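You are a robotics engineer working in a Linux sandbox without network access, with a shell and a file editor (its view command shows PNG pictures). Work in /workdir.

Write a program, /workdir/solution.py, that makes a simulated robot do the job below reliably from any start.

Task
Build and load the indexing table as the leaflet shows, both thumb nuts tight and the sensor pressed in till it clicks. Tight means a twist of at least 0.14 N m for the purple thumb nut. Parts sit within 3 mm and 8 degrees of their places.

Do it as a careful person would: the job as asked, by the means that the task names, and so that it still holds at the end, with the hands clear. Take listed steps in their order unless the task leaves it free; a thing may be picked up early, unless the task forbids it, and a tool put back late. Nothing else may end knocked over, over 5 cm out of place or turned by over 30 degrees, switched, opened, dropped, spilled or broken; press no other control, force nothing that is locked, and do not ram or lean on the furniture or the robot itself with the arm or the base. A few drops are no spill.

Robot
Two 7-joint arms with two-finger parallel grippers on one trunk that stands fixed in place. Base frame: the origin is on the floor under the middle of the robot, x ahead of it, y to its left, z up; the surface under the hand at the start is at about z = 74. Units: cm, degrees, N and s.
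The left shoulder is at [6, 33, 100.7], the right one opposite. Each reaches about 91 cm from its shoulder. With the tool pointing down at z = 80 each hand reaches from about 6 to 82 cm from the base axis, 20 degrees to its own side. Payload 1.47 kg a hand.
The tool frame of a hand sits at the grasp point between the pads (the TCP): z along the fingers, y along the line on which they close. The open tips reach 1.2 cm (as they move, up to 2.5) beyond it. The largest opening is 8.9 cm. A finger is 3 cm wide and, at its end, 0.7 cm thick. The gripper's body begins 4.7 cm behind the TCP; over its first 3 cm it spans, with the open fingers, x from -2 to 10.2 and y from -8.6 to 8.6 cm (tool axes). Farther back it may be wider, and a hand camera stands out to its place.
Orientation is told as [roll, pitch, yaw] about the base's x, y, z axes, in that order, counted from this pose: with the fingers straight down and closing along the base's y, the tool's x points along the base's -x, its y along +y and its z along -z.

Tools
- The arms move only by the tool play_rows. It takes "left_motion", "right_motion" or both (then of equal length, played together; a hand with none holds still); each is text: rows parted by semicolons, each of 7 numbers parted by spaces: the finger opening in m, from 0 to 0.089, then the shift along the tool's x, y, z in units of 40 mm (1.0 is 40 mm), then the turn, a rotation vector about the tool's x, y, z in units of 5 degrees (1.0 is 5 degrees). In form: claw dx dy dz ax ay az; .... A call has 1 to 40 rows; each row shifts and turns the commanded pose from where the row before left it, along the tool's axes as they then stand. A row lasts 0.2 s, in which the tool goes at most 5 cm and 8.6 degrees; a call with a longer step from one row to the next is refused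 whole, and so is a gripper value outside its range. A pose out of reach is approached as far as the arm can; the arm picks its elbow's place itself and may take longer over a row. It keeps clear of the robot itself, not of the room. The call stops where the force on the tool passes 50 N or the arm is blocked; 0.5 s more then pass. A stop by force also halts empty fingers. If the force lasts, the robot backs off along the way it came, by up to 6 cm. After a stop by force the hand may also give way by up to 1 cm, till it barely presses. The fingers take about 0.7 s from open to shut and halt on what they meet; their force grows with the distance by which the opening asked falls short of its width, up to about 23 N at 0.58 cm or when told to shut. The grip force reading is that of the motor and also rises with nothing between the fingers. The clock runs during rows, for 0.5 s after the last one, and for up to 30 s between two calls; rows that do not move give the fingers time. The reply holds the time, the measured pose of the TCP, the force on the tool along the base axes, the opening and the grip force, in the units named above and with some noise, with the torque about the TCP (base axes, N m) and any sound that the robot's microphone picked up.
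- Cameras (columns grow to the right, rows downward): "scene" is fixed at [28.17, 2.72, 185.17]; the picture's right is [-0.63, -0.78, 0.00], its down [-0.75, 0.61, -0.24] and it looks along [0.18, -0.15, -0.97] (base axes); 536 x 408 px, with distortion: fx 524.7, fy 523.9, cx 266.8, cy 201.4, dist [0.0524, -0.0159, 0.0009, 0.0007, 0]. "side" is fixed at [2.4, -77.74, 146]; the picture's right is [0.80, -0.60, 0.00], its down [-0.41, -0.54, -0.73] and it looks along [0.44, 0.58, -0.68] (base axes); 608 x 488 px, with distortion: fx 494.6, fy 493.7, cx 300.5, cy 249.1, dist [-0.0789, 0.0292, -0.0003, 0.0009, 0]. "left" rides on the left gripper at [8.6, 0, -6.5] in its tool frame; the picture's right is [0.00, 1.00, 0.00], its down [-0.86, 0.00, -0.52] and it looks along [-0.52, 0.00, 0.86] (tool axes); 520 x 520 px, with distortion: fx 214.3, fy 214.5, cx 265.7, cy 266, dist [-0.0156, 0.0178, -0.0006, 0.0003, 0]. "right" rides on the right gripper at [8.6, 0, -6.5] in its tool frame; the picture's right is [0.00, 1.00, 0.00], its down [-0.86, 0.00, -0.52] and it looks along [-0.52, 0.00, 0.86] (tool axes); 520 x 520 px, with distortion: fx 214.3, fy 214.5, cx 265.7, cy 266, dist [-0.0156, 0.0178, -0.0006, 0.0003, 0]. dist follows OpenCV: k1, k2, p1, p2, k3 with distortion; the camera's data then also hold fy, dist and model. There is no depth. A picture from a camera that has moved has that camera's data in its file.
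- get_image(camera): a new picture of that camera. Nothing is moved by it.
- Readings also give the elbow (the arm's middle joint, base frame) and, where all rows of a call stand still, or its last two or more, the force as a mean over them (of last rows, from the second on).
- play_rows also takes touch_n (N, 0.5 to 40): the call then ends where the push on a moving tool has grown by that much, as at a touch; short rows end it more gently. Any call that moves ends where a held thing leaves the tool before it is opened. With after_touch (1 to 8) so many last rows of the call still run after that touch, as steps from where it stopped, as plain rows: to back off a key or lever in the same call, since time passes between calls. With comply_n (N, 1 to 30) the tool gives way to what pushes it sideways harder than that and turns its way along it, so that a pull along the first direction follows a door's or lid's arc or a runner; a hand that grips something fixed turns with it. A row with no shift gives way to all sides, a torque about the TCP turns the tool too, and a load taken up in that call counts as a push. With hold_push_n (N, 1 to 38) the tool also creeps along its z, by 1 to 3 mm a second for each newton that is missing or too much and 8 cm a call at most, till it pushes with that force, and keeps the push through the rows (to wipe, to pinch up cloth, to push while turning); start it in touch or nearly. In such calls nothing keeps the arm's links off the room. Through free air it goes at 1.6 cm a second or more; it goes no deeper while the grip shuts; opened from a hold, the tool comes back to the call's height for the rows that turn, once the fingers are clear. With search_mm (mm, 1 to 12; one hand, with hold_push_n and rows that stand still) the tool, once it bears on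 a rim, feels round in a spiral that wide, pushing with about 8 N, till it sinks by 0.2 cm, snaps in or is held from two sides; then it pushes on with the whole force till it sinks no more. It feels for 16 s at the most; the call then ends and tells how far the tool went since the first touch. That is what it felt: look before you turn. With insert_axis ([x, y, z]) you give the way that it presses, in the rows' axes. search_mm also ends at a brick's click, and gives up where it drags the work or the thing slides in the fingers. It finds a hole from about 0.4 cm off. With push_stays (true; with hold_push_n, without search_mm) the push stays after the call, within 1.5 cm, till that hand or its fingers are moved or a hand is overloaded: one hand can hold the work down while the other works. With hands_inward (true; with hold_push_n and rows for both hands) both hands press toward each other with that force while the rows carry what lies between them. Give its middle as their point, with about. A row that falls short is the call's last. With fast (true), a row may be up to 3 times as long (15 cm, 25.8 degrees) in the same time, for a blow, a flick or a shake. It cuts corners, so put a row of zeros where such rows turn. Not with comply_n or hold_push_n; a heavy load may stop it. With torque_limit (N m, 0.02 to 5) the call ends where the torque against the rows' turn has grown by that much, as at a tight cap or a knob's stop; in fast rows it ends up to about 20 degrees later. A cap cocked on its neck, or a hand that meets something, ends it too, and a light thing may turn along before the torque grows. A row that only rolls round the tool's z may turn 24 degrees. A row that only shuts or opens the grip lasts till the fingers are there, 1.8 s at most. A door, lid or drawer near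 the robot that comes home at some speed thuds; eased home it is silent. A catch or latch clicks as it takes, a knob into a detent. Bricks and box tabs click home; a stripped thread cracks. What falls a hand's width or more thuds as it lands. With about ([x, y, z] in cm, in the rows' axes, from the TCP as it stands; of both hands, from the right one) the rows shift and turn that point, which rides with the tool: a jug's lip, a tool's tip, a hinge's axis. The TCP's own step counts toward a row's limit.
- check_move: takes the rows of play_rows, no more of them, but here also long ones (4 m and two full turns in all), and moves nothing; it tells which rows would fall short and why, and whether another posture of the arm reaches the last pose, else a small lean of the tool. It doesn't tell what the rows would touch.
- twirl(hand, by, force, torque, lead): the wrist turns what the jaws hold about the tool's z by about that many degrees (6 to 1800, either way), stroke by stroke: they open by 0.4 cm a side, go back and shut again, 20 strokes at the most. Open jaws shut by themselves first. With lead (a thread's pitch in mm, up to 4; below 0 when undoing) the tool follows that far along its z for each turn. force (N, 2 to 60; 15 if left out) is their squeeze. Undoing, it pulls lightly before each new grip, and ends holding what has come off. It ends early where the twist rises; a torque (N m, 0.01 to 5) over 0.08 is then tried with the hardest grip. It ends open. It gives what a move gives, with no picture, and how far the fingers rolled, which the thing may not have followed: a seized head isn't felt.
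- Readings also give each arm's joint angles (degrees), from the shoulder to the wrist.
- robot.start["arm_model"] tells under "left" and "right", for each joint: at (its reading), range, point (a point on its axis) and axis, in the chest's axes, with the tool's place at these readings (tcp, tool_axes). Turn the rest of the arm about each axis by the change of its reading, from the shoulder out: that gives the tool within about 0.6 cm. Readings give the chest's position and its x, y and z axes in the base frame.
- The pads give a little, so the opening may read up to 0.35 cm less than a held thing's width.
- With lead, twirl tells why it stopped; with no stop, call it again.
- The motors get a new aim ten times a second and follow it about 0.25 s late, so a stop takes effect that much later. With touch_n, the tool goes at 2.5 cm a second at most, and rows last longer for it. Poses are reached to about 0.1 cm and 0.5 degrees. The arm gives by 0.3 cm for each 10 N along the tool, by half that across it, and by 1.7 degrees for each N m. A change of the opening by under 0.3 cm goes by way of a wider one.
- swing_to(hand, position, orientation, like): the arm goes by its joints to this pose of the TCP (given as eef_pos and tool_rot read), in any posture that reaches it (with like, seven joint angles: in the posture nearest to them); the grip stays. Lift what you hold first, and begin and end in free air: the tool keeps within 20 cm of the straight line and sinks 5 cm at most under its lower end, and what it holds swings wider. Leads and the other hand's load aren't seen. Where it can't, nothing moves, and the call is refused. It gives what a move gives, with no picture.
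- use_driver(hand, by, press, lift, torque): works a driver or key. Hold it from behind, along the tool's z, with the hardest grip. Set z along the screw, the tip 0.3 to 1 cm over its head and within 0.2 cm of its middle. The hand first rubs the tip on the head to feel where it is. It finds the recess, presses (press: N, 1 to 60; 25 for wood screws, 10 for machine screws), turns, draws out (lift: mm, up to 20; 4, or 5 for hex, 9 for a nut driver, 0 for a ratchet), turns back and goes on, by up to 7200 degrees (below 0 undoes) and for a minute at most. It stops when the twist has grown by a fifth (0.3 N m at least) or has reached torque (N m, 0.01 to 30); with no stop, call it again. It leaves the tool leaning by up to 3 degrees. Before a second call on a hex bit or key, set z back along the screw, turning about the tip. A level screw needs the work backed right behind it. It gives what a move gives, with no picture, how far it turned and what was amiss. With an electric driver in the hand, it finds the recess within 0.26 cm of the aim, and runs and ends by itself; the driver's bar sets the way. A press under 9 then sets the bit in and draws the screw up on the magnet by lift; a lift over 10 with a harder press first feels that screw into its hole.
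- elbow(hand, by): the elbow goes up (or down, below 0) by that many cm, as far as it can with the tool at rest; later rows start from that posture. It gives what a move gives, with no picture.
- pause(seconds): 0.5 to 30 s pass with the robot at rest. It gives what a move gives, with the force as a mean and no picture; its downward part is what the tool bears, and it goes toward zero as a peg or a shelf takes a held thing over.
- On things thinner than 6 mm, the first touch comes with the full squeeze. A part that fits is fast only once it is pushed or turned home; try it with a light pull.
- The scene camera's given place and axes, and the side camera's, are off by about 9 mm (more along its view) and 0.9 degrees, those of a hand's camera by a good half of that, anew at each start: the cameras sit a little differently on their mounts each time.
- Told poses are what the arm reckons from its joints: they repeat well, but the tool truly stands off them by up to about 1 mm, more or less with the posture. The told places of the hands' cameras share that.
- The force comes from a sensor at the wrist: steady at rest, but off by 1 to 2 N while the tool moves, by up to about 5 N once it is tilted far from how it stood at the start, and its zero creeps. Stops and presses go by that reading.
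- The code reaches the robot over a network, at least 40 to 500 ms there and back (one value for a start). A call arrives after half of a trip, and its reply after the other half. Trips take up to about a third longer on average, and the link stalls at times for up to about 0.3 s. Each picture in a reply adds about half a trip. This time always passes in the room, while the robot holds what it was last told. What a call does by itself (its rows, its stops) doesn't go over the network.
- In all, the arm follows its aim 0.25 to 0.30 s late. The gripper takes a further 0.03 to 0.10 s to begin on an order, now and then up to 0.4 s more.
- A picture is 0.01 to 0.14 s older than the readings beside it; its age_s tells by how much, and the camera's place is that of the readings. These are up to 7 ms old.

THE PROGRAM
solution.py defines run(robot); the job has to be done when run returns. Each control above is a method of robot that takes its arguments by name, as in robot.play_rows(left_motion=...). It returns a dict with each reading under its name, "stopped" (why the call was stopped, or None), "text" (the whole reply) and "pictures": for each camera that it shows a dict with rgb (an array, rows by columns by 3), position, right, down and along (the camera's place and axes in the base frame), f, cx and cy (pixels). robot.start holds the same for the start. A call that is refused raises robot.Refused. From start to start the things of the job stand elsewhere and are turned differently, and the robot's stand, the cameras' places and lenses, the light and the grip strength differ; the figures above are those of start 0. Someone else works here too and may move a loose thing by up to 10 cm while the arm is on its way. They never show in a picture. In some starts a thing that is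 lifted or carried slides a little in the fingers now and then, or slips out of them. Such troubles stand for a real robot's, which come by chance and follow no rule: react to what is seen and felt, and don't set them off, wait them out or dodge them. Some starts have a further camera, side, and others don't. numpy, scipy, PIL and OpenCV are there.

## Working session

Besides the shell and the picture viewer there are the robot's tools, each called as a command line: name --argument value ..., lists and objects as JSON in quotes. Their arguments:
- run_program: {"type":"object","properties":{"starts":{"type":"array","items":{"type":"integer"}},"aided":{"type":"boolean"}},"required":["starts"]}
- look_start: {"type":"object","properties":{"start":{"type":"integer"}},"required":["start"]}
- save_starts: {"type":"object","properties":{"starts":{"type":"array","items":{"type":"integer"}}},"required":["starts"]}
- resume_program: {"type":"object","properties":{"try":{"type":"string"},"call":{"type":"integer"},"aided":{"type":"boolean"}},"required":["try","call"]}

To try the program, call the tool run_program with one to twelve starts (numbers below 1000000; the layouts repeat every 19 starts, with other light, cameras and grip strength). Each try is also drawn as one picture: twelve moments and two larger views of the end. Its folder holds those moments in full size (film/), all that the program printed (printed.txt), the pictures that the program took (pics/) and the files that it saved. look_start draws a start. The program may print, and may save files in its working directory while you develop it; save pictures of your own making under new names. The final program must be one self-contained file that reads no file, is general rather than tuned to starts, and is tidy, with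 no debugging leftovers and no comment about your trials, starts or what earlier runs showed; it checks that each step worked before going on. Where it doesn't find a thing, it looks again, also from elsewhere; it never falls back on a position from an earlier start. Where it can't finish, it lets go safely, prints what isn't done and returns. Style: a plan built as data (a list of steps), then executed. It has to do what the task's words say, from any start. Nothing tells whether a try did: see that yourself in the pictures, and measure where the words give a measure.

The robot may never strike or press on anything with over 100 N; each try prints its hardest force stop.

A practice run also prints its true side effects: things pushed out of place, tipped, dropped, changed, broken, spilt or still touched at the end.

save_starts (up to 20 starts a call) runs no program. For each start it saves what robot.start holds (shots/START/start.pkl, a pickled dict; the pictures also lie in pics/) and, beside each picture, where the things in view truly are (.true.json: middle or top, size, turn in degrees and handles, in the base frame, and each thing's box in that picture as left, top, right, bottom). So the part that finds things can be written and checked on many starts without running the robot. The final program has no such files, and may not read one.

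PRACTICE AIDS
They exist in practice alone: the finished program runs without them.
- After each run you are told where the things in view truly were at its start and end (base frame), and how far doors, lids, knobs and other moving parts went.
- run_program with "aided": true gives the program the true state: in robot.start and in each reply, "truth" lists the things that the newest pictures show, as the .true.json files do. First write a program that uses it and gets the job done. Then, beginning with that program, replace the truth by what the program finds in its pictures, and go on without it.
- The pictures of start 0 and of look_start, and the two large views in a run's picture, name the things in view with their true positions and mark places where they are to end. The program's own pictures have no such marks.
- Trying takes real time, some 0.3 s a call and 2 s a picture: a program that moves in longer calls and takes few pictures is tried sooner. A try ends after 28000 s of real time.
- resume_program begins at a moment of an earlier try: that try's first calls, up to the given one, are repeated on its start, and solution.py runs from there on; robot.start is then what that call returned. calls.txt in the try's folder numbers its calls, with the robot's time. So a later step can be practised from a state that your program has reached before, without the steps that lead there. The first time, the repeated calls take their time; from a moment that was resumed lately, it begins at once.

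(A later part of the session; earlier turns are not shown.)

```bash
    Step("drive wheel", DRIVE, "orange", "spindle plate", (DRIVE_SPINDLE, 0, 2.8), 5.7),
    Step("star wheel", STAR, "grey", "spindle plate", (TABLE_SPINDLE, 0, 2.8), 7.2),
    Step("table plate", TABLE, "grey", "star wheel", (0, 0, 3.4), 3.8),
    Step("nut on the tall spindle", NUT, "purple", "spindle plate", (TABLE_SPINDLE, 0, 8.8), 1.2, "tighten"),
    Step("nut on the short spindle", NUT, "purple", "spindle plate", (DRIVE_SPINDLE, 0, 7.3), 1.2, "tighten"),
    Step("cup by the sensor", CUP, "blue", "table plate", (*SENSOR_NEST, 0.1), 0.7),
    Step("cup at the back", CUP, "blue", "table plate", (*BACK_NEST, 0.1), 0.7),
    Step("cup by the label", CUP, "blue", "table plate", (*LABEL_NEST, 0.1), 0.7),
    Step("cup by the drive wheel", CUP, "blue", "table plate", (*DRIVE_NEST, 0.1), 0.7),
    Step("red slug", SLUG, "red", "cup by the sensor", (0, 0, 1.1), 1.2),
    Step("black slug", SLUG, "black", "cup by the label", (0, 0, 1.1), 1.2),
    Step("yellow slug", SLUG, "yellow", "cup at the back", (0, 0, 1.1), 1.2),
    Step("sensor", SENSOR, "green", "spindle plate", (SOCKET, 0, 1.2), 1.2, "press_home"),
]
SURVEY = [(50, 36, 90), (42, 30, 150), (50, 20, -90)]   # x, y and heading of the left hand; mirrored for the right
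CALIBRATION = [(-20, 0), (-135, -15), (135, 28), (80, -20)]   # heading, from straight out, and lean
THREAD_PITCH, THREAD_START = 1.25, 0.85   # mm; cm above the nut's seat
TIGHT, TIGHTENING = 0.16, 0.22   # N m
ATTEMPTS = 9


# ---------------------------------------------------------------- doing the job

class Job:
    def __init__(self, robot):
        self.arms = [Arm(robot, "left"), Arm(robot, "right")]
        self.arm = self.arms[0]   # the one at work; the other is parked
        self.scene = Scene([Thing(step.name, step.kind, step.colour) for step in PLAN])
        self.move = self.held = None   # the move under way, and its thing's pose in the tool's frame

    # ---- getting about

    def use(self, arm):
        if arm is not self.arm or abs(arm.joints[2]) > 50:
            self.travel(self.arm.ready, WIDE_OPEN)
            if arm is not self.arm:
                self.arm.swing(self.arm.parked)
            self.arm = arm
            arm.swing(arm.ready)

    def travel(self, end, opening=None):
        """Go up, across and down to a pose; the fingers open or close on the way across."""
        arm, load = self.arm, self.move and self.move.thing
        skin = finger_skin(round(opening or arm.opening, 1), 0)
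        if load:
            points = apply(self.held, np.concatenate([prism.skin[::25] for prism in load.kind.prisms]))
            skin = np.r_[skin, points, points + UP]
        first, *waypoints = route(arm, end, Relief(self.scene.obstacles(load)), skin)
        if opening and apply(arm.aim, skin)[:, 2].min() < SAFE_HEIGHT - 1.5:
            arm.move(first)
        arm.claw = opening or arm.claw
        above = shift(z=min(waypoints[-1][2, 3] - end[2, 3], 6)) @ end
        if arm.chain.solve(above)[1][0] < 0:
            above = end
        arm.move(first, *waypoints, above, pace=0.7 if load else 1.0)
        if above[2, 3] > end[2, 3] + 0.01 and arm.feel(end, 7, 0.5):
            raise Trouble("something is in the way")

    def rise(self):
        """Draw the hand up till it, and what it holds, is clear of the things."""
        arm, points = self.arm, finger_skin(round(self.arm.opening, 1), 0)
        if self.move:
            points = np.r_[points, apply(self.held, self.move.thing.kind.corners)]
        height = SAFE_HEIGHT - apply(arm.aim, points)[:, 2].min()
        if height > 0:
            clear = backed_off(arm.aim, min(height, 3))
            poses = np.array([shift(z=more) @ clear for more in spaced(0, max(height - 3, 0), 1)])
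            arm.move(clear, poses[max(np.sum(arm.chain.solve(poses)[1] > 0) - 1, 0)], pace=0.4)

    # ---- looking

    def survey(self):
        """Look over the whole bench with both hands, learn how their cameras sit and find the things."""
        scene, views = self.scene, []
        for arm in self.arms:
            self.arms[1 - self.arms.index(arm)].swing(self.arms[1 - self.arms.index(arm)].parked)
            self.arm, own = arm, []
            for x, y, heading in SURVEY:
                arm.swing(hand_pose((x, y * arm.side - 8, 106), heading * arm.side))
                own.append(arm.look())
            arm.camera.balance(own)
            views += own
        scene.find_mat(views)
        scene.find_leaflet(views)
        guess = next(scene.guesses(scene.plate, Chart(views, WORKSPACE, 0.5)), None)
        if scene.mat.lost or guess is None:
            raise Trouble("the mat and the spindle plate were not found")
        scene.plate.place = levelled(guess, PLATE)
        for arm in self.arms[::-1]:
            self.use(arm)
            outward = bearing(scene.plate.middle - arm.chain.shoulder)
            views += [self.look_at(scene.plate.middle, [], 24, outward + heading * arm.side, lean)
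                      for heading, lean in CALIBRATION]
        scene.calibrate_on_plate(views)
        if scene.plate.lost:
            raise Trouble("the spindle plate was not recognised")
        scene.find_mat(views)
        scene.find_leaflet(views)
        scene.review(Chart(views, WORKSPACE))
        scene.calibrate_on_parts(views)

    def look_at(self, point, earlier, distance, heading=None, lean=0):
        arm = self.arm
        heading = arm.lean_and_heading(arm.aim)[1] if heading is None else heading
        around = [thing.body for thing in self.scene.known() if np.linalg.norm(thing.middle - point) > 1]
        relief = Relief(self.scene.obstacles(self.move and self.move.thing))
        self.travel(viewpoint(arm, point, relief, around, earlier, distance, heading, lean), None if self.move else WIDE_OPEN)
        return arm.look()

    def look_around(self, point, distance):
        """A chart of a place from three sides."""
        if not self.move:
            self.use(min(self.arms, key=lambda arm: abs(np.linalg.norm((point - arm.chain.shoulder)[:2]) - 45)
                         - 10 * (arm is self.arm)))
        views = []
        for _ in range(3):
            views.append(self.look_at(point, views, distance))
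        return Chart(views, np.repeat(point[:2], 2) + distance * np.array([-1, 1, -1, 1]))

    def locate(self, thing):
        """Measure a thing from close by. If it is not where it was last seen, search the bench from there outward."""
        scene, distance = self.scene, 19 + max(thing.kind.radius - 2, 0)
        last = (scene.mat if thing.place is None else thing).middle
        spots = apply(scene.mat.pose, lattice((-10, 16), np.linspace(-45, 45, 4), [0]))
        for point in [last, *sorted(spots, key=lambda spot: np.linalg.norm(spot - last))]:
            chart = self.look_around(point, distance if point is last else 27)
            if scene.find(thing, chart) and np.linalg.norm(thing.middle - point) > 4:
                chart = self.look_around(thing.middle, distance)
                scene.find(thing, chart)
            if not thing.lost:
                scene.review(chart)
                return
        raise Missing(f"the {thing.name} was not found")

    def sight_load(self, view):
        """Measure how the thing sits in the fingers: it may have slid down, or even swung."""
        thing = self.move.thing
        guess, edges = view.tool @ self.held, [self.scene.edges_of(thing, [each.body for each in self.scene.assembly()])]
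        pose, support = best_fit(fit([view], edges, shift(z=-slid) @ guess, (0.02, 0.02, 1, 0.3, 0.3, 0.5), (6, 4, 3, 2, 2))
                                 for slid in (0, 0.5, 1))
        self.note("load", (pose - guess)[:3, 3], rotation_vector(pose @ inverse(guess)), support) #DEBUG
        if support < 0.5:
            swung = (turned_about(shift(z=-slid) @ guess, apply(view.tool, 1.5 * UP), angle * view.tool[:3, 1])
                     for slid in (0, 0.7) for angle in (-30, -15, 0, 15, 30))
            other = best_fit(fit([view], edges, each, (0.1, 0.1, 0.5, 2, 2, 2), (9, 6, 4, 3, 2, 2)) for each in swung)
            self.note(" swung", (other[0] - guess)[:3, 3], rotation_vector(other[0] @ inverse(guess)), other[1]) #DEBUG
            pose, support = other if other[1] > support + 0.15 else (pose, support)
        if support > 0.3:
            self.held = inverse(view.tool) @ pose

    def sight_assembly(self, view):
        """Measure where the spindle plate stands, and how the wheels on it are turned."""
        scene, load = self.scene, [(self.move.thing.kind.prisms, view.tool @ self.held)] if self.move else []
        pose, support = fit([view], [scene.edges_of(scene.plate, load)], scene.plate.pose, ON_LEVEL, (6, 4, 3, 2, 2))
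        self.note("plate", (pose - scene.plate.pose)[:3, 3], yaw_of(pose), support) #DEBUG
        if support < 0.35:
            self.locate(scene.plate)
            raise Trouble("the spindle plate has moved")
        scene.plate.place = pose
        for wheel in scene.assembly():
            if wheel.kind.wheel and not any(other.base is wheel and other.kind.wheel for other in scene.assembly()):
                edges = scene.edges_of(wheel, load + [other.body for other in scene.assembly(wheel)])
                pose, support = fit([view], [edges], wheel.pose, (0.05, 0.05, FIXED, FIXED, FIXED, 1), (6, 4, 3, 2))
                if support > 0.45:
                    wheel.place = wheel.place @ turn(z=yaw_of(inverse(wheel.pose) @ pose))
                self.note(" ", wheel.name, yaw_of(inverse(scene.plate.pose) @ wheel.pose), support) #DEBUG

    def seat(self, step):
        return self.scene.things[step.onto].pose @ shift(*step.place)

    def sits(self, step, pose, height=0.0):
        """Whether a part with this pose is on its seat, or at most that height above it."""
        offset = inverse(self.seat(step)) @ pose
        x, y, z = apply(offset, step.kind.middle * UP) - step.kind.middle * UP
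        return (math.hypot(x, y) < 0.4 and -0.6 < z < height + 0.45 and tilt_of(offset) < 8
                and abs(wrap(yaw_of(offset), step.kind.period)) < 8)

    def seen_seated(self, step, views):
        thing = self.scene.things[step.name]
        edges = self.scene.edges_of(thing, [other.body for other in self.scene.assembly(thing)])
        pose, support = fit(views, [edges], self.seat(step), (0.1, 0.1, 0.3, 1, 1, 3), (5, 3, 2, 2))
        self.note("seated", (inverse(self.seat(step)) @ pose)[:3, 3], rotation_vector(inverse(self.seat(step)) @ pose), support) #DEBUG
        return support > 0.4 and self.sits(step, pose)

    # ---- handling

    def take(self, move):
        """Close the fingers on a thing, after a last look at it."""
        arm, thing = move.arm, move.thing
        self.use(arm)
        self.travel(backed_off(move.pick.tool, 4), move.width + 2 * move.pick.gap)
        edges = [self.scene.edges_of(thing, [other.body for other in self.scene.known(thing)])]
        view = arm.look()
        pose, support = fit([view], edges, thing.pose, (0.3, 0.3, FIXED, FIXED, FIXED, 0.3), (5, 3, 2, 2))
        self.note("last look", (pose - thing.pose)[:3, 3], support, thing.colour_seen([view])) #DEBUG
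        if support < 0.3 or thing.colour_seen([view]) < 0.15:
            raise Trouble(f"the {thing.name} has moved")
        tool = pose @ move.grasp
        arm.move(backed_off(tool, 3.5))
        if arm.feel(tool, 5, 0.3) and not arm.near(tool, 0.3, 5):
            raise Trouble(f"the fingers met something at the {thing.name}")
        arm.grip(move.width - 1)
        if abs(arm.opening - move.width) > 0.4:
            arm.grip(move.width + 2 * move.pick.gap)
            raise Trouble(f"the fingers did not close on the {thing.name}")
        view = arm.look()
        guess = shift(z=tool[2, 3] - view.tool[2, 3]) @ view.tool @ inverse(move.grasp)
        pose, support = fit([view], edges, guess, (0.2, 0.2, FIXED, 0.1, 0.1, 0.5), (5, 3, 2, 2))
        self.note("gripped", arm.opening, (view.tool - tool)[:3, 3], (pose - guess)[:3, 3] @ tool[:3, :3], support) #DEBUG
        self.move, self.held = move, inverse(view.tool) @ (pose if support > 0.35 else guess)

    def let_go(self):
        move, self.move = self.move, None
        move.thing.place = self.arm.pose @ self.held
        self.arm.grip(move.width + 2 * min(move.place.gap, 0.6))
        self.rise()

    def set_down(self):
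        """Put the thing in the fingers on the mat."""
        arm, move = self.arm, self.move
        self.travel(backed_off(move.place.tool, 3))
        if arm.feel(shift(z=move.place.lift - 0.1) @ move.place.tool, 4, 0.15) and not arm.near(move.place.tool, 1.3, 5):
            raise Trouble("something lies on the spot")
        self.let_go()
        if tilt_of(move.thing.pose) < 40:
            move.thing.place = levelled(move.thing.pose, move.thing.kind)

    def insert(self, step):
        """Lower the thing in the fingers onto its seat, feeling for the way in if it catches."""
        arm, move = self.arm, self.move
        turned = inverse(self.seat(step)) @ move.place.tool @ inverse(move.grasp)

        def tool_at(height):
            return self.seat(step) @ shift(z=height) @ turned @ inverse(self.held)

        def lowest():
            slid = -(move.grasp @ self.held)[2, 3]
            return THREAD_START if step.kind is NUT else max(move.place.lift - slid, 0)

        def caught():
            self.note(" at", (inverse(self.seat(step)) @ arm.pose @ self.held)[:3, 3], lowest(), arm.reply["stopped"] and arm.reply["stopped"][:50]) #DEBUG
            return (inverse(self.seat(step)) @ arm.pose @ self.held)[2, 3] > lowest() + 0.25

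        self.travel(tool_at(step.entry + 2))
        view = arm.look()
        self.sight_load(view)
        self.sight_assembly(view)
        if tilt_of(move.grasp @ self.held) > 8:
            raise Trouble(f"the {step.name} has swung in the fingers")
        arm.heard = ""
        arm.move(tool_at(step.entry + 1))
        arm.feel(tool_at(lowest() - 0.3), 4, max(step.entry / 34, 0.12))
        if caught():
            self.sight_load(arm.look())
        for _ in range(2):
            if caught():
                arm.play([arm.aim] * 5, hold_push_n=7, search_mm=3, insert_axis=(-arm.aim[2, :3]).tolist())
            if caught() and step.kind.wheel:
                axis = apply(arm.aim, self.held[:3, 3])
                arm.play([turned_about(arm.aim, axis, 4 * math.sin(phase) * UP) for phase in np.linspace(0, 2 * math.pi, 24)],
                         hold_push_n=3)
        if caught():
            raise Trouble(f"the {step.name} does not go home")

    def tighten(self, step):
        """Run the nut down its thread, with the fingertips kept above the hub under it, and try the twist."""
        arm = self.arm
        lowest = self.seat(step)[2, 3] + tip_reach(NUT.widths[0]) + 0.3
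        for _ in range(7):
            short = lowest + 0.2 * THREAD_PITCH - arm.aim[2, 3]
            if short > 0.1:
                arm.grip(NUT.widths[0] + 1)
                arm.move(shift(z=short) @ arm.aim)
            stiff = arm.twirl(720, TIGHTENING, THREAD_PITCH)
            self.note("twirl", arm.reply.get("fingers rolled"), arm.reply["stopped"], (inverse(self.seat(step)) @ arm.pose @ self.held)[:3, 3], arm.joints[6]) #DEBUG
            if stiff and self.seen_seated(step, [arm.look()]) and self.twist_borne() >= TIGHT:
                return
        self.let_go()
        raise Trouble(f"the {step.name} does not get tight")

    def twist_borne(self):
        arm = self.arm
        arm.grip(NUT.widths[0] + 1)
        unloaded = arm.twist
        arm.grip(0)
        arm.play([arm.aim @ turn(z=angle) for angle in np.arange(0.25, 10, 0.25)], torque_limit=TIGHTENING)
        twist = unloaded - arm.twist
        self.note("twist", unloaded, twist, arm.reply["stopped"], arm.reply[arm.name + "_ft_force"]) #DEBUG
        stopped = arm.reply["stopped"] #DEBUG
        arm.grip(NUT.widths[0] + 1)
        return 1 if stopped else twist

    def press_home(self, step):
        arm = self.arm
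        for force in (8, 14, 22):
            if "snap" not in arm.heard and "click" not in arm.heard:
                arm.play([arm.aim] * 10, hold_push_n=force)
                self.note("press", force, arm.heard) #DEBUG
                arm.play([shift(z=0.02 * force) @ arm.aim] * 2)
        if "snap" not in arm.heard and "click" not in arm.heard:
            raise Trouble(f"the {step.name} does not click")

    # ---- one step

    def choose_move(self, step):
        """How to get on with a step's part; if the fingers have no room at it, how to put a neighbour aside."""
        scene, thing = self.scene, self.scene.things[step.name]
        arms = sorted(self.arms, key=lambda arm: arm is not self.arm)
        for each in sorted(scene.loose(), key=lambda other: np.linalg.norm(other.middle - thing.middle))[:3]:
            seat = seat_target(step.kind, self.seat(step), step.entry) if each is thing else None
            if each is not thing:
                self.locate(each)
            move = plan_move(each, seat, Relief(scene.obstacles(each)), arms)
            if move:
                return move
        raise Trouble(f"neither hand can get at the {step.name}")

    def replan(self, seat=None):
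        """Choose anew where to bring the thing in the fingers."""
        thing = self.move.thing
        thing.place = self.arm.pose @ self.held
        hold = (0, self.move.width, inverse(self.held)[None])
        move = plan_move(thing, seat, Relief(self.scene.obstacles(thing)), [self.arm], hold)
        self.move = move._replace(pick=self.move.pick) if move else self.move._replace(place=self.move.pick, final=False)

    def recover(self):
        """After a mishap: note whether the thing is still in the fingers, and draw back."""
        arm = self.arm
        if self.move:
            arm.grip(arm.claw)
            if abs(arm.opening - self.move.width) > 0.5:
                thing, self.move = self.move.thing, None
                thing.place, thing.lost = levelled(arm.pose @ self.held, thing.kind), True
        self.rise()

    def attempt(self, step):
        """Take a step's part, or what is in its way, one move further. Tells whether the step is done."""
        thing, in_place = self.scene.things[step.name], False
        if not self.move:
            self.locate(thing)
            if self.sits(step, thing.pose) and (thing.fast or not step.fasten):
                return True
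            in_place = step.fasten and self.sits(step, thing.pose, step.entry)
            self.take(self.choose_move(step))
            if not in_place:
                self.arm.move(shift(z=3) @ self.arm.aim, pace=0.3)
        if not in_place and not self.move.final:
            self.set_down()
            return False
        if not in_place:
            self.insert(step)
        if step.fasten:
            getattr(self, step.fasten)(step)
            thing.fast = True
        self.let_go()
        return self.seen_seated(step, [self.arm.look()])

    def carry_out(self, step):
        thing, mishaps, reason = self.scene.things[step.name], 0, "it would not stay in place"
        for _ in range(ATTEMPTS):
            try:
                if self.attempt(step):
                    thing.base, thing.place = self.scene.things[step.onto], shift(*step.place)
                    return
            except Missing:
                raise
            except Trouble as trouble:
                self.note("TROUBLE", trouble, self.arm.joints) #DEBUG
                reason = str(trouble)
                self.recover()
                mishaps = mishaps + 1 if self.move else 0
                if self.move:
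                    self.replan(seat_target(step.kind, self.seat(step), step.entry) if mishaps % 2 else None)
        raise Trouble(reason)

    def withdraw(self):
        """Put down whatever is still held and take both hands out of the way."""
        try:
            if self.move:
                self.replan()
                self.set_down()
            self.travel(self.arm.ready, WIDE_OPEN)
            self.arm.swing(self.arm.parked)
        except Trouble as trouble:
            print(f"The {self.arm.name} hand could not withdraw: {trouble}.")

    def note(self, *things): pass #DEBUG


def run(robot):
    job, done = Job(robot), []
    try:
        job.survey()
        for step in PLAN:
            job.carry_out(step)
            done.append(step)
        print("The indexing table is built and loaded.")
    except Trouble as trouble:
        print(f"Stopped: {trouble}. Not done: {', '.join(step.name for step in PLAN if step not in done)}.")
    job.withdraw()
E
python - <<'E'
s=open('/workdir/src/e_arm.py').read()
s=s.replace('''def hand_pose(''','''class Missing(Trouble):
    """A thing is nowhere on the bench."""


def hand_pose(''',1)
open('/workdir/src/e_arm.py','w').write(s)
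s=open('/workdir/src/d_scene.py').read()
s=s.replace('''            top = thing.kind.prisms[0]
            points = apply(thing.pose, at_height(0.6 * top.outline, top.z1))
            thing.lost = len(views) > 1 and colour_share(views, points, thing.colour).mean() < 0.15''','''            thing.lost = len(views) > 1 and thing.colour_seen(views) < 0.15''')
s=s.replace('''    def outlines(self):''','''    def colour_seen(self, views):
        face = self.kind.prisms[0]
        return colour_share(views, apply(self.pose, at_height(0.65 * face.outline, face.z1)), self.colour).mean()

    def outlines(self):''')
s=s.replace("        self.lost = True\n","        self.lost, self.fast = True, False\n")
open('/workdir/src/d_scene.py','w').write(s)
E
cat > dev/debug.py <<'E'


# ================= development only
import pickle, time, sys
np.set_printoptions(precision=2, suppress=True, linewidth=200)
_LOG = open("log.txt", "w"); _T0 = time.time(); _PICS = []; _JOB = []; _SUM = []
def _note(self, *things):
    text = " ".join(str(np.round(t, 2)) if isinstance(t, (float, np.floating, np.ndarray)) else str(t) for t in things)
    _LOG.write(f"[{max(a.reply['time_s'] for a in self.arms):.0f} p{len(_PICS)}] {text}\n"); _LOG.flush()
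    if things[0] == "TROUBLE": _SUM.append(f"[{self._step}: {str(things[1])[:70]}]")
Job.note = _note
def _state(job):
    return dict(things={t.name: (None if t.place is None else t.pose, t.lost, t.base and t.base.name) for t in [*job.scene.things.values(), job.scene.mat, job.scene.leaflet]},
                cams={a.name: (a.camera.correction, a.camera.gain) for a in job.arms}, held=job.held if job.move else None,
                load=job.move and job.move.thing.name, step=getattr(job, "_step", None), aim=job.arm.aim, joints=job.arm.joints)
def _wrap(cls, name, before=None, after=None):
    f = getattr(cls, name)
    def g(self, *a, **k):
        t = time.process_time()
        if before: before(self, *a)
        r = f(self, *a, **k)
        if after: after(self, r, time.process_time() - t, *a)
        return r
    setattr(cls, name, g)
def _pic(arm, view, dt):
    _PICS.append(dict(arm=arm.name, opening=arm.opening, tag=sys._getframe(2).f_code.co_name, **_state(_JOB[0])))
    pickle.dump(_PICS, open("pics.pkl", "wb"))
def _begin(job, step):
    job._step = step.name; job.note("=====", step.name, round(time.time() - _T0))
_wrap(Job, "__init__", after=lambda job, *a: _JOB.append(job))
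_wrap(Arm, "look", after=_pic)
_wrap(Job, "carry_out", before=_begin)
_wrap(Job, "survey", after=lambda job, *a: job.note("cams", job.scene.plate.merit, *[x for a in job.arms for x in (a.camera.correction[:3, 3], rotation_vector(a.camera.correction))], "leaflet lost" * job.scene.leaflet.lost))
_wrap(Scene, "find", after=lambda s, r, dt, t, c: _JOB[0].note("find", t.name, t.merit, *((t.middle, tilt_of(t.pose), yaw_of(t.pose)) if r else ("NO",)), dt))
_wrap(Job, "choose_move", after=lambda job, m, dt, s: job.note("move", m.thing.name, m.arm.name, "final" if m.final else "RELAY", m.cost, "pitch", round(180 - tilt_of(m.grasp)), "leans", round(180 - tilt_of(m.pick.tool)), round(180 - tilt_of(m.place.tool)), "gaps", m.pick.gap, m.place.gap, "lift", m.place.lift, "held", inverse(m.grasp)[:3, 3], dt))
_run = run
def run(robot):
    try: _run(robot)
    finally: print(len(_PICS), "pictures", round(time.time() - _T0), "s", *_SUM)
E
cat > build.sh <<'E'
#!/bin/sh
# build.sh dev | final
cd /workdir
if [ "$1" = final ]; then cat src/*.py | grep -v '#DEBUG' > solution.py; else cat src/*.py dev/debug.py $2 > solution.py; fi
wc -l solution.py
E
chmod +x build.sh; ./build.sh dev
```

```text
1649 solution.py
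```

```bash
cd /workdir; ls; cat build.sh; wc -l src/*.py dev/*.py; cat src/a_geometry.py src/b_parts.py
```

```text
build.sh
dev
old
pics
runs
shots
solution.py
src
start0
#!/bin/sh
# build.sh dev | final
cd /workdir
if [ "$1" = final ]; then cat src/*.py | grep -v '#DEBUG' > solution.py; else cat src/*.py dev/debug.py $2 > solution.py; fi
wc -l solution.py
   189 src/a_geometry.py
    88 src/b_parts.py
   280 src/c_vision.py
   208 src/d_scene.py
   183 src/e_arm.py
   252 src/f_planning.py
   410 src/g_job.py
    35 dev/ba.py
    47 dev/ba2.py
    64 dev/base.py
     8 dev/data.py
    39 dev/debug.py
    52 dev/exp2.py
    96 dev/exp3.py
    88 dev/exp4.py
    23 dev/exp5.py
    41 dev/exp_common.py
    39 dev/kin.py
    32 dev/lib.py
    13 dev/mont.py
    20 dev/t.py
  2207 total
import math
from collections import namedtuple
from functools import cached_property, lru_cache
from itertools import chain, islice, product

import cv2
import numpy as np
from scipy.spatial.transform import Rotation

# ---------------------------------------------------------------- geometry (cm, degrees)

UP = np.array([0.0, 0.0, 1.0])


def frame(position=(0, 0, 0), axes=np.eye(3)):
    pose = np.eye(4)
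    pose[:3, :3] = axes
    pose[:3, 3] = position
    return pose


def shift(x=0.0, y=0.0, z=0.0):
    return frame((x, y, z))


def turn(x=0.0, y=0.0, z=0.0):
    """The turn by this rotation vector, as a pose."""
    return frame(axes=cv2.Rodrigues(np.radians([x, y, z], dtype=float))[0])


def inverse(pose):
    return frame(-pose[:3, :3].T @ pose[:3, 3], pose[:3, :3].T)


def apply(pose, points):
    return np.asarray(points, float) @ pose[:3, :3].T + pose[:3, 3]


def rotation_vector(axes):
    return Rotation.from_matrix(axes[..., :3, :3]).as_rotvec(degrees=True)


def turned_about(pose, point, vector):
    return shift(*point) @ turn(*vector) @ shift(*-np.asarray(point)) @ pose


def unit(vectors):
    return vectors / np.maximum(np.linalg.norm(vectors, axis=-1, keepdims=True), 1e-12)


def swing_between(start, end):
    """The shortest rotation vector that takes one direction to another."""
    axis = np.cross(start, end)
    return unit(axis) * math.degrees(math.atan2(np.linalg.norm(axis), np.dot(start, end)))


def wrap(angle, period=360.0):
    return (angle + period / 2) % period - period / 2


def bearing(vector):
    return math.degrees(math.atan2(vector[1], vector[0]))


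def tilt_of(pose):
    return math.degrees(math.acos(np.clip(pose[2, 2], -1, 1)))


def yaw_of(pose):
    return bearing((turn(*swing_between(pose[:3, 2], UP)) @ pose)[:3, 0])


def arc(radius, start, end, centre=(0, 0), count=12):
    angles = np.radians(np.linspace(start, end, count))
    return np.c_[np.cos(angles), np.sin(angles)] * radius + centre


def circle(radius, centre=(0, 0)):
    count = 4 * int(6 + 2 * radius)
    return arc(radius, 0, 360 - 360 / count, centre, count)


def rectangle(x0, x1, y0, y1):
    return np.array([[x0, y0], [x1, y0], [x1, y1], [x0, y1]], float)


def at_height(points, z):
    return np.c_[points, np.full(len(points), float(z))]


def spaced(start, end, spacing):
    return np.linspace(start, end, math.ceil(np.linalg.norm(np.subtract(end, start)) / spacing) + 1)


def lattice(*axes):
    return np.stack(np.meshgrid(*axes, indexing="ij"), -1).reshape(-1, len(axes))


class Box:
    """A block given as (x0, x1, y0, y1, z0, z1), grown by a margin."""

    def __init__(self, bounds, margin=0.0):
        self.low, self.high = np.array(bounds[::2]) - margin, np.array(bounds[1::2]) + margin
        self.corners = lattice(*zip(self.low, self.high))

    def skin(self, spacing):
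        points = lattice(*(spaced(low, high, spacing) for low, high in zip(self.low, self.high)))
        return points[((points == self.low) | (points == self.high)).any(1)]


class Prism:
    """An outline with holes, drawn up from z0 to z1. `edges` names those that show in pictures."""

    def __init__(self, outline, z0, z1, holes=(), edges="top bottom sides", bevel=0.0):
        self.outline, self.z0, self.z1, self.holes = outline, z0, z1, list(holes)
        self.edges = edges.split()
        self.corners = np.r_[at_height(outline, z0), at_height(outline, z1)]
        self.low, self.high = self.corners.min(0), self.corners.max(0)
        self.size = np.linalg.norm(self.high - self.low)
        self.cell = max(0.03, self.size / 500)
        cells = np.ceil((self.high - self.low)[1::-1] / self.cell).astype(int) + 1
        self.solid = cv2.erode(self.drawn(cells, self.low[:2], self.cell), np.ones((3, 3)), borderValue=0) > 0
        self.rim_points, self.rim_tangents = self._rims(bevel)

    def drawn(self, cells, origin, cell, pose=np.eye(4)):
        """The prism from above, as a picture."""
        picture = np.zeros(cells, np.uint8)
        for loop, value in [(self.outline, 1)] + [(hole, 0) for hole in self.holes]:
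            pixels = (apply(pose, at_height(loop, 0))[:, :2] - origin) / cell
            cv2.fillPoly(picture, [np.round(pixels * 16).astype(np.int32)], value, shift=4)
        return picture

    def _rims(self, bevel):
        rim = self.outline - bevel * unit(self.outline - self.outline.mean(0))
        loops = [(loop, self.z1 - bevel) for loop in [rim] + self.holes if "top" in self.edges]
        loops += [(rim, self.z0 + bevel)] * ("bottom" in self.edges)
        points, tangents = [np.zeros((0, 3))], [np.zeros((0, 3))]
        for loop, z in loops:
            loop = at_height(loop, z)
            for start, end in zip(loop, np.roll(loop, -1, 0)):
                count = math.ceil(np.linalg.norm(end - start) / max(0.45, self.size / 50))
                points.append(start + np.outer((np.arange(count) + 0.5) / count, end - start))
                tangents.append(np.tile(unit(end - start), (count, 1)))
        return np.concatenate(points), np.concatenate(tangents)

    @cached_property
    def skin(self):
        """Points that cover the surface densely."""
        stride = max(int(0.1 / self.cell), 1)
        face = np.argwhere(self.solid[::stride, ::stride])[:, ::-1] * stride * self.cell + self.low[:2]
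        rim = np.concatenate([spaced(*ends, 0.1) for ends in zip(self.outline, np.roll(self.outline, -1, 0))])
        walls = [at_height(rim, z) for z in spaced(self.z0, self.z1, 0.1)]
        return np.concatenate([at_height(face, self.z0), at_height(face, self.z1), *walls])

    def edge_samples(self, eye):
        """Points and directions along the rims, and along the sides' outline as seen from the eye."""
        if "sides" not in self.edges:
            return self.rim_points, self.rim_tangents
        step, sight = np.roll(self.outline, -1, 0) - self.outline, eye[:2] - self.outline
        facing = step[:, 1] * sight[:, 0] > step[:, 0] * sight[:, 1]
        feet = self.outline[facing != np.roll(facing, 1)]
        heights = np.arange(self.z0 + 0.2, self.z1 - 0.1, 0.3)
        sides = np.c_[np.repeat(feet, len(heights), 0), np.tile(heights, len(feet))]
        return np.r_[self.rim_points, sides], np.r_[self.rim_tangents, np.tile(UP, (len(sides), 1))]

    def blocks(self, points, eye):
        """For each point, whether this solid lies between it and the eye."""
        sight = eye - points + 1e-9
        first, second = (self.low + 0.02 - points) / sight, (self.high - 0.02 - points) / sight
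        enter = np.maximum(np.minimum(first, second).max(1), 0.3 / np.linalg.norm(sight, axis=1))
        leave = np.minimum(np.maximum(first, second).min(1), 1)
        blocked = enter < leave
        if blocked.any():
            share = enter[blocked, None] + (leave - enter)[blocked, None] * np.linspace(0, 1, 12)
            path = points[blocked, None, :2] + share[..., None] * sight[blocked, None, :2]
            cells = np.round((path - self.low[:2]) / self.cell).astype(int)
            blocked[blocked] = self.solid[cells[..., 1], cells[..., 0]].any(1)
        return blocked


def hidden(points, eye, bodies):
    """For each point, whether one of the (prisms, pose) bodies hides it from the eye."""
    result = np.zeros(len(points), bool)
    for prisms, pose in bodies:
        back = inverse(pose)
        local, local_eye = apply(back, points), apply(back, eye)
        for prism in prisms:
            result |= prism.blocks(local, local_eye)
    return result


# ---------------------------------------------------------------- the shapes of the things and of the hand

BENCH, MAT_TOP, PLATE_TOP = 74.0, 75.2, 76.4
BORE = 0.44
TABLE_SPINDLE, DRIVE_SPINDLE, SOCKET = -2.4, 6.085, -11.1   # along the spindle plate
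NEST_RADIUS = 4.2
SENSOR_NEST, BACK_NEST, LABEL_NEST, DRIVE_NEST = NESTS = NEST_RADIUS * np.array([(-1, 0), (0, 1), (0, -1), (1, 0)])
ROUND = 15   # the period of a round part: the step in which headings are tried


class Kind:
    """A shape that stands on its origin and repeats every `period` degrees about its z axis.

    Its first prism is the one searched for in pictures. The fingers close on the `band` of its height,
    which is `width` wide; a `wheel` has a flange under that band. `tilts` are those it may lie in.
    """

    def __init__(self, prisms, period, width=0.0, band=(0, 0), tilts=(), wheel=False, convex=True):
        self.prisms, self.period, self.band, self.tilts = prisms, period, band, tilts
        self.wheel, self.convex = wheel, convex
        self.widths = np.atleast_1d(width)
        self.corners = np.concatenate([prism.corners for prism in prisms])
        self.height = self.corners[:, 2].max()
        self.radius = np.linalg.norm(self.corners[:, :2], axis=1).max()
        self.middle = (prisms[0].z0 + prisms[0].z1) / 2
        self.reversible = len(prisms) == 1


def ring(radius, z0, z1, bore=BORE, edges="top bottom sides", bevel=0.03):
    return Prism(circle(radius), z0, z1, [circle(bore)] if bore else [], edges, bevel)


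def star_outline():
    slot = np.r_[[[5.85, -1.22], [5.97, -0.45]], arc(0.45, 270, 90, (2.45, 0), 7), [[5.97, 0.45], [5.85, 1.22]]]
    quarter = np.r_[arc(4.76, 219, 141, (8.485, 0), 14), apply(turn(z=45), at_height(slot, 0))[:, :2]]
    return np.concatenate([apply(turn(z=angle), at_height(quarter, 0))[:, :2] for angle in (0, 90, 180, 270)])


def socket_outline():
    half = np.array([[1.45, -1.85], [1.45, 1.85], [0.55, 1.85], [0.55, 1.5], [1.1, 1.5], [1.1, -1.5]])
    return np.r_[half, half[::-1] * (-1, 1)] + (SOCKET, 0)


MAT = Kind([Prism(rectangle(-15.9, 15.9, -39.8, 39.8), 0, 1.2, edges="top")], 180)
LEAFLET = Kind([Prism(rectangle(0, 29.7, -21, 21), -0.2, 0, edges="top")], 360)
LEAFLET_SLOPE = 62.0
PLATE = Kind([Prism(rectangle(-13.4, 13.4, -7.5, 7.5), 0, 1.2, edges="top"),
              Prism(rectangle(-4.27, 4.27, -7.23, -6.22), 1.19, 1.2, edges="top"),
              Prism(socket_outline(), 1.2, 2.4),
              Prism(circle(0.4, (TABLE_SPINDLE, 0)), 1.2, 10.0, edges="sides"),
              Prism(circle(0.4, (DRIVE_SPINDLE, 0)), 1.2, 8.5, edges="sides")], 360)
BUSH = Kind([ring(1.1, 0, 1.6)], ROUND, 2.2, (0, 1.6), (30, 60, 90))
DRIVE = Kind([Prism(np.r_[arc(4.7, 8.6, 351.4, count=56), arc(0.7, -90, 90, (6, 0), 9)], 0, 0.6),
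              Prism(np.r_[arc(4.7, 45, 315, count=48), arc(6.15, 208, 152, (8.485, 0))], 0.6, 1.6, edges="top sides"),
              ring(1.4, 1.6, 4.5, edges="top sides"),
              Prism(circle(0.3, (6, 0)), 0.6, 1.6, edges="sides")], 360, 2.8, (1.6, 4.5), wheel=True)
STAR = Kind([Prism(star_outline(), 0.7, 1.5),
             ring(1.6, 0, 3.4, edges="sides"),
             Prism(rectangle(-0.9, 0.9, -0.9, 0.9), 3.4, 4.2, [circle(BORE)], "top")],
            90, 3.2, (1.5, 3.4), wheel=True, convex=False)
TABLE = Kind([Prism(circle(6.2), 0, 0.8, [circle(1.23, nest) for nest in NESTS], "top"),
              ring(1.55, 0.8, 2.6, 0.5, edges="top sides")], 90, 3.1, (0.8, 2.6), wheel=True)
NUT = Kind([ring(1.25, 0, 1.5)], ROUND, 2.5, (0, 1.5), (30, 60, 90))
CUP = Kind([ring(1.85, 0.7, 1.1, 0, "bottom sides"), ring(1.85, 1.1, 2.3, 1.6, "top sides"), ring(1.18, 0, 0.7, 0)],
           ROUND, 3.7, (0.7, 2.3), (25, 55, 90, 135, 180))
SLUG = Kind([ring(1.48, 0, 2.4, 0)], ROUND, 2.96, (0, 2.4), (30, 60, 90))
SENSOR = Kind([Prism(rectangle(-1.05, 1.05, -1.47, 1.47), 6.5, 9.1),
               Prism(rectangle(-1.05, 1.05, -1.47, 1.47), 0, 6.5)], 360, (3.0, 2.2), (0, 9.1), (30, 45, 60, 75, 90))
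SENSOR_MARKS = [((1.15, 0, 7.75), "red"), ((-0.6, 0, 9.15), "orange yellow")]   # its lens and its lamp


def tip_reach(opening):
    """How far the fingertips stand out beyond the TCP; the fingers swing on links."""
    return math.sqrt(5.5 ** 2 - (opening / 2 - 0.9) ** 2) - 3.0


def finger_boxes(opening, gap=0.0):
    """The room that the fingers take while each opens by a further gap, from the tips up, in the tool's frame."""
    pad, tip = opening / 2, tip_reach(opening)
    levels = [(0.75, 0.0, 1.2), (1.3, 1.2, 4.2), (2.2, 4.2, 5.3), (3.4, 5.3, 6.6), (4.2, 6.6, 9.5)]
    return [(-1.6, 1.6, *sorted((side * pad, side * (pad + gap + thickness))), tip - upper, tip - lower)
            for thickness, lower, upper in levels for side in (-1, 1)]


HAND_BOXES = [(-3.0, 3.0, -5.3, 5.3, -8.0, -4.7), (-5.8, 3.8, -5.3, 5.3, -24.0, -8.0),
              (7.2, 10.3, -1.7, 1.7, -8.0, -5.2), (3.8, 11.2, -1.7, 1.7, -12.5, -7.5)]
```

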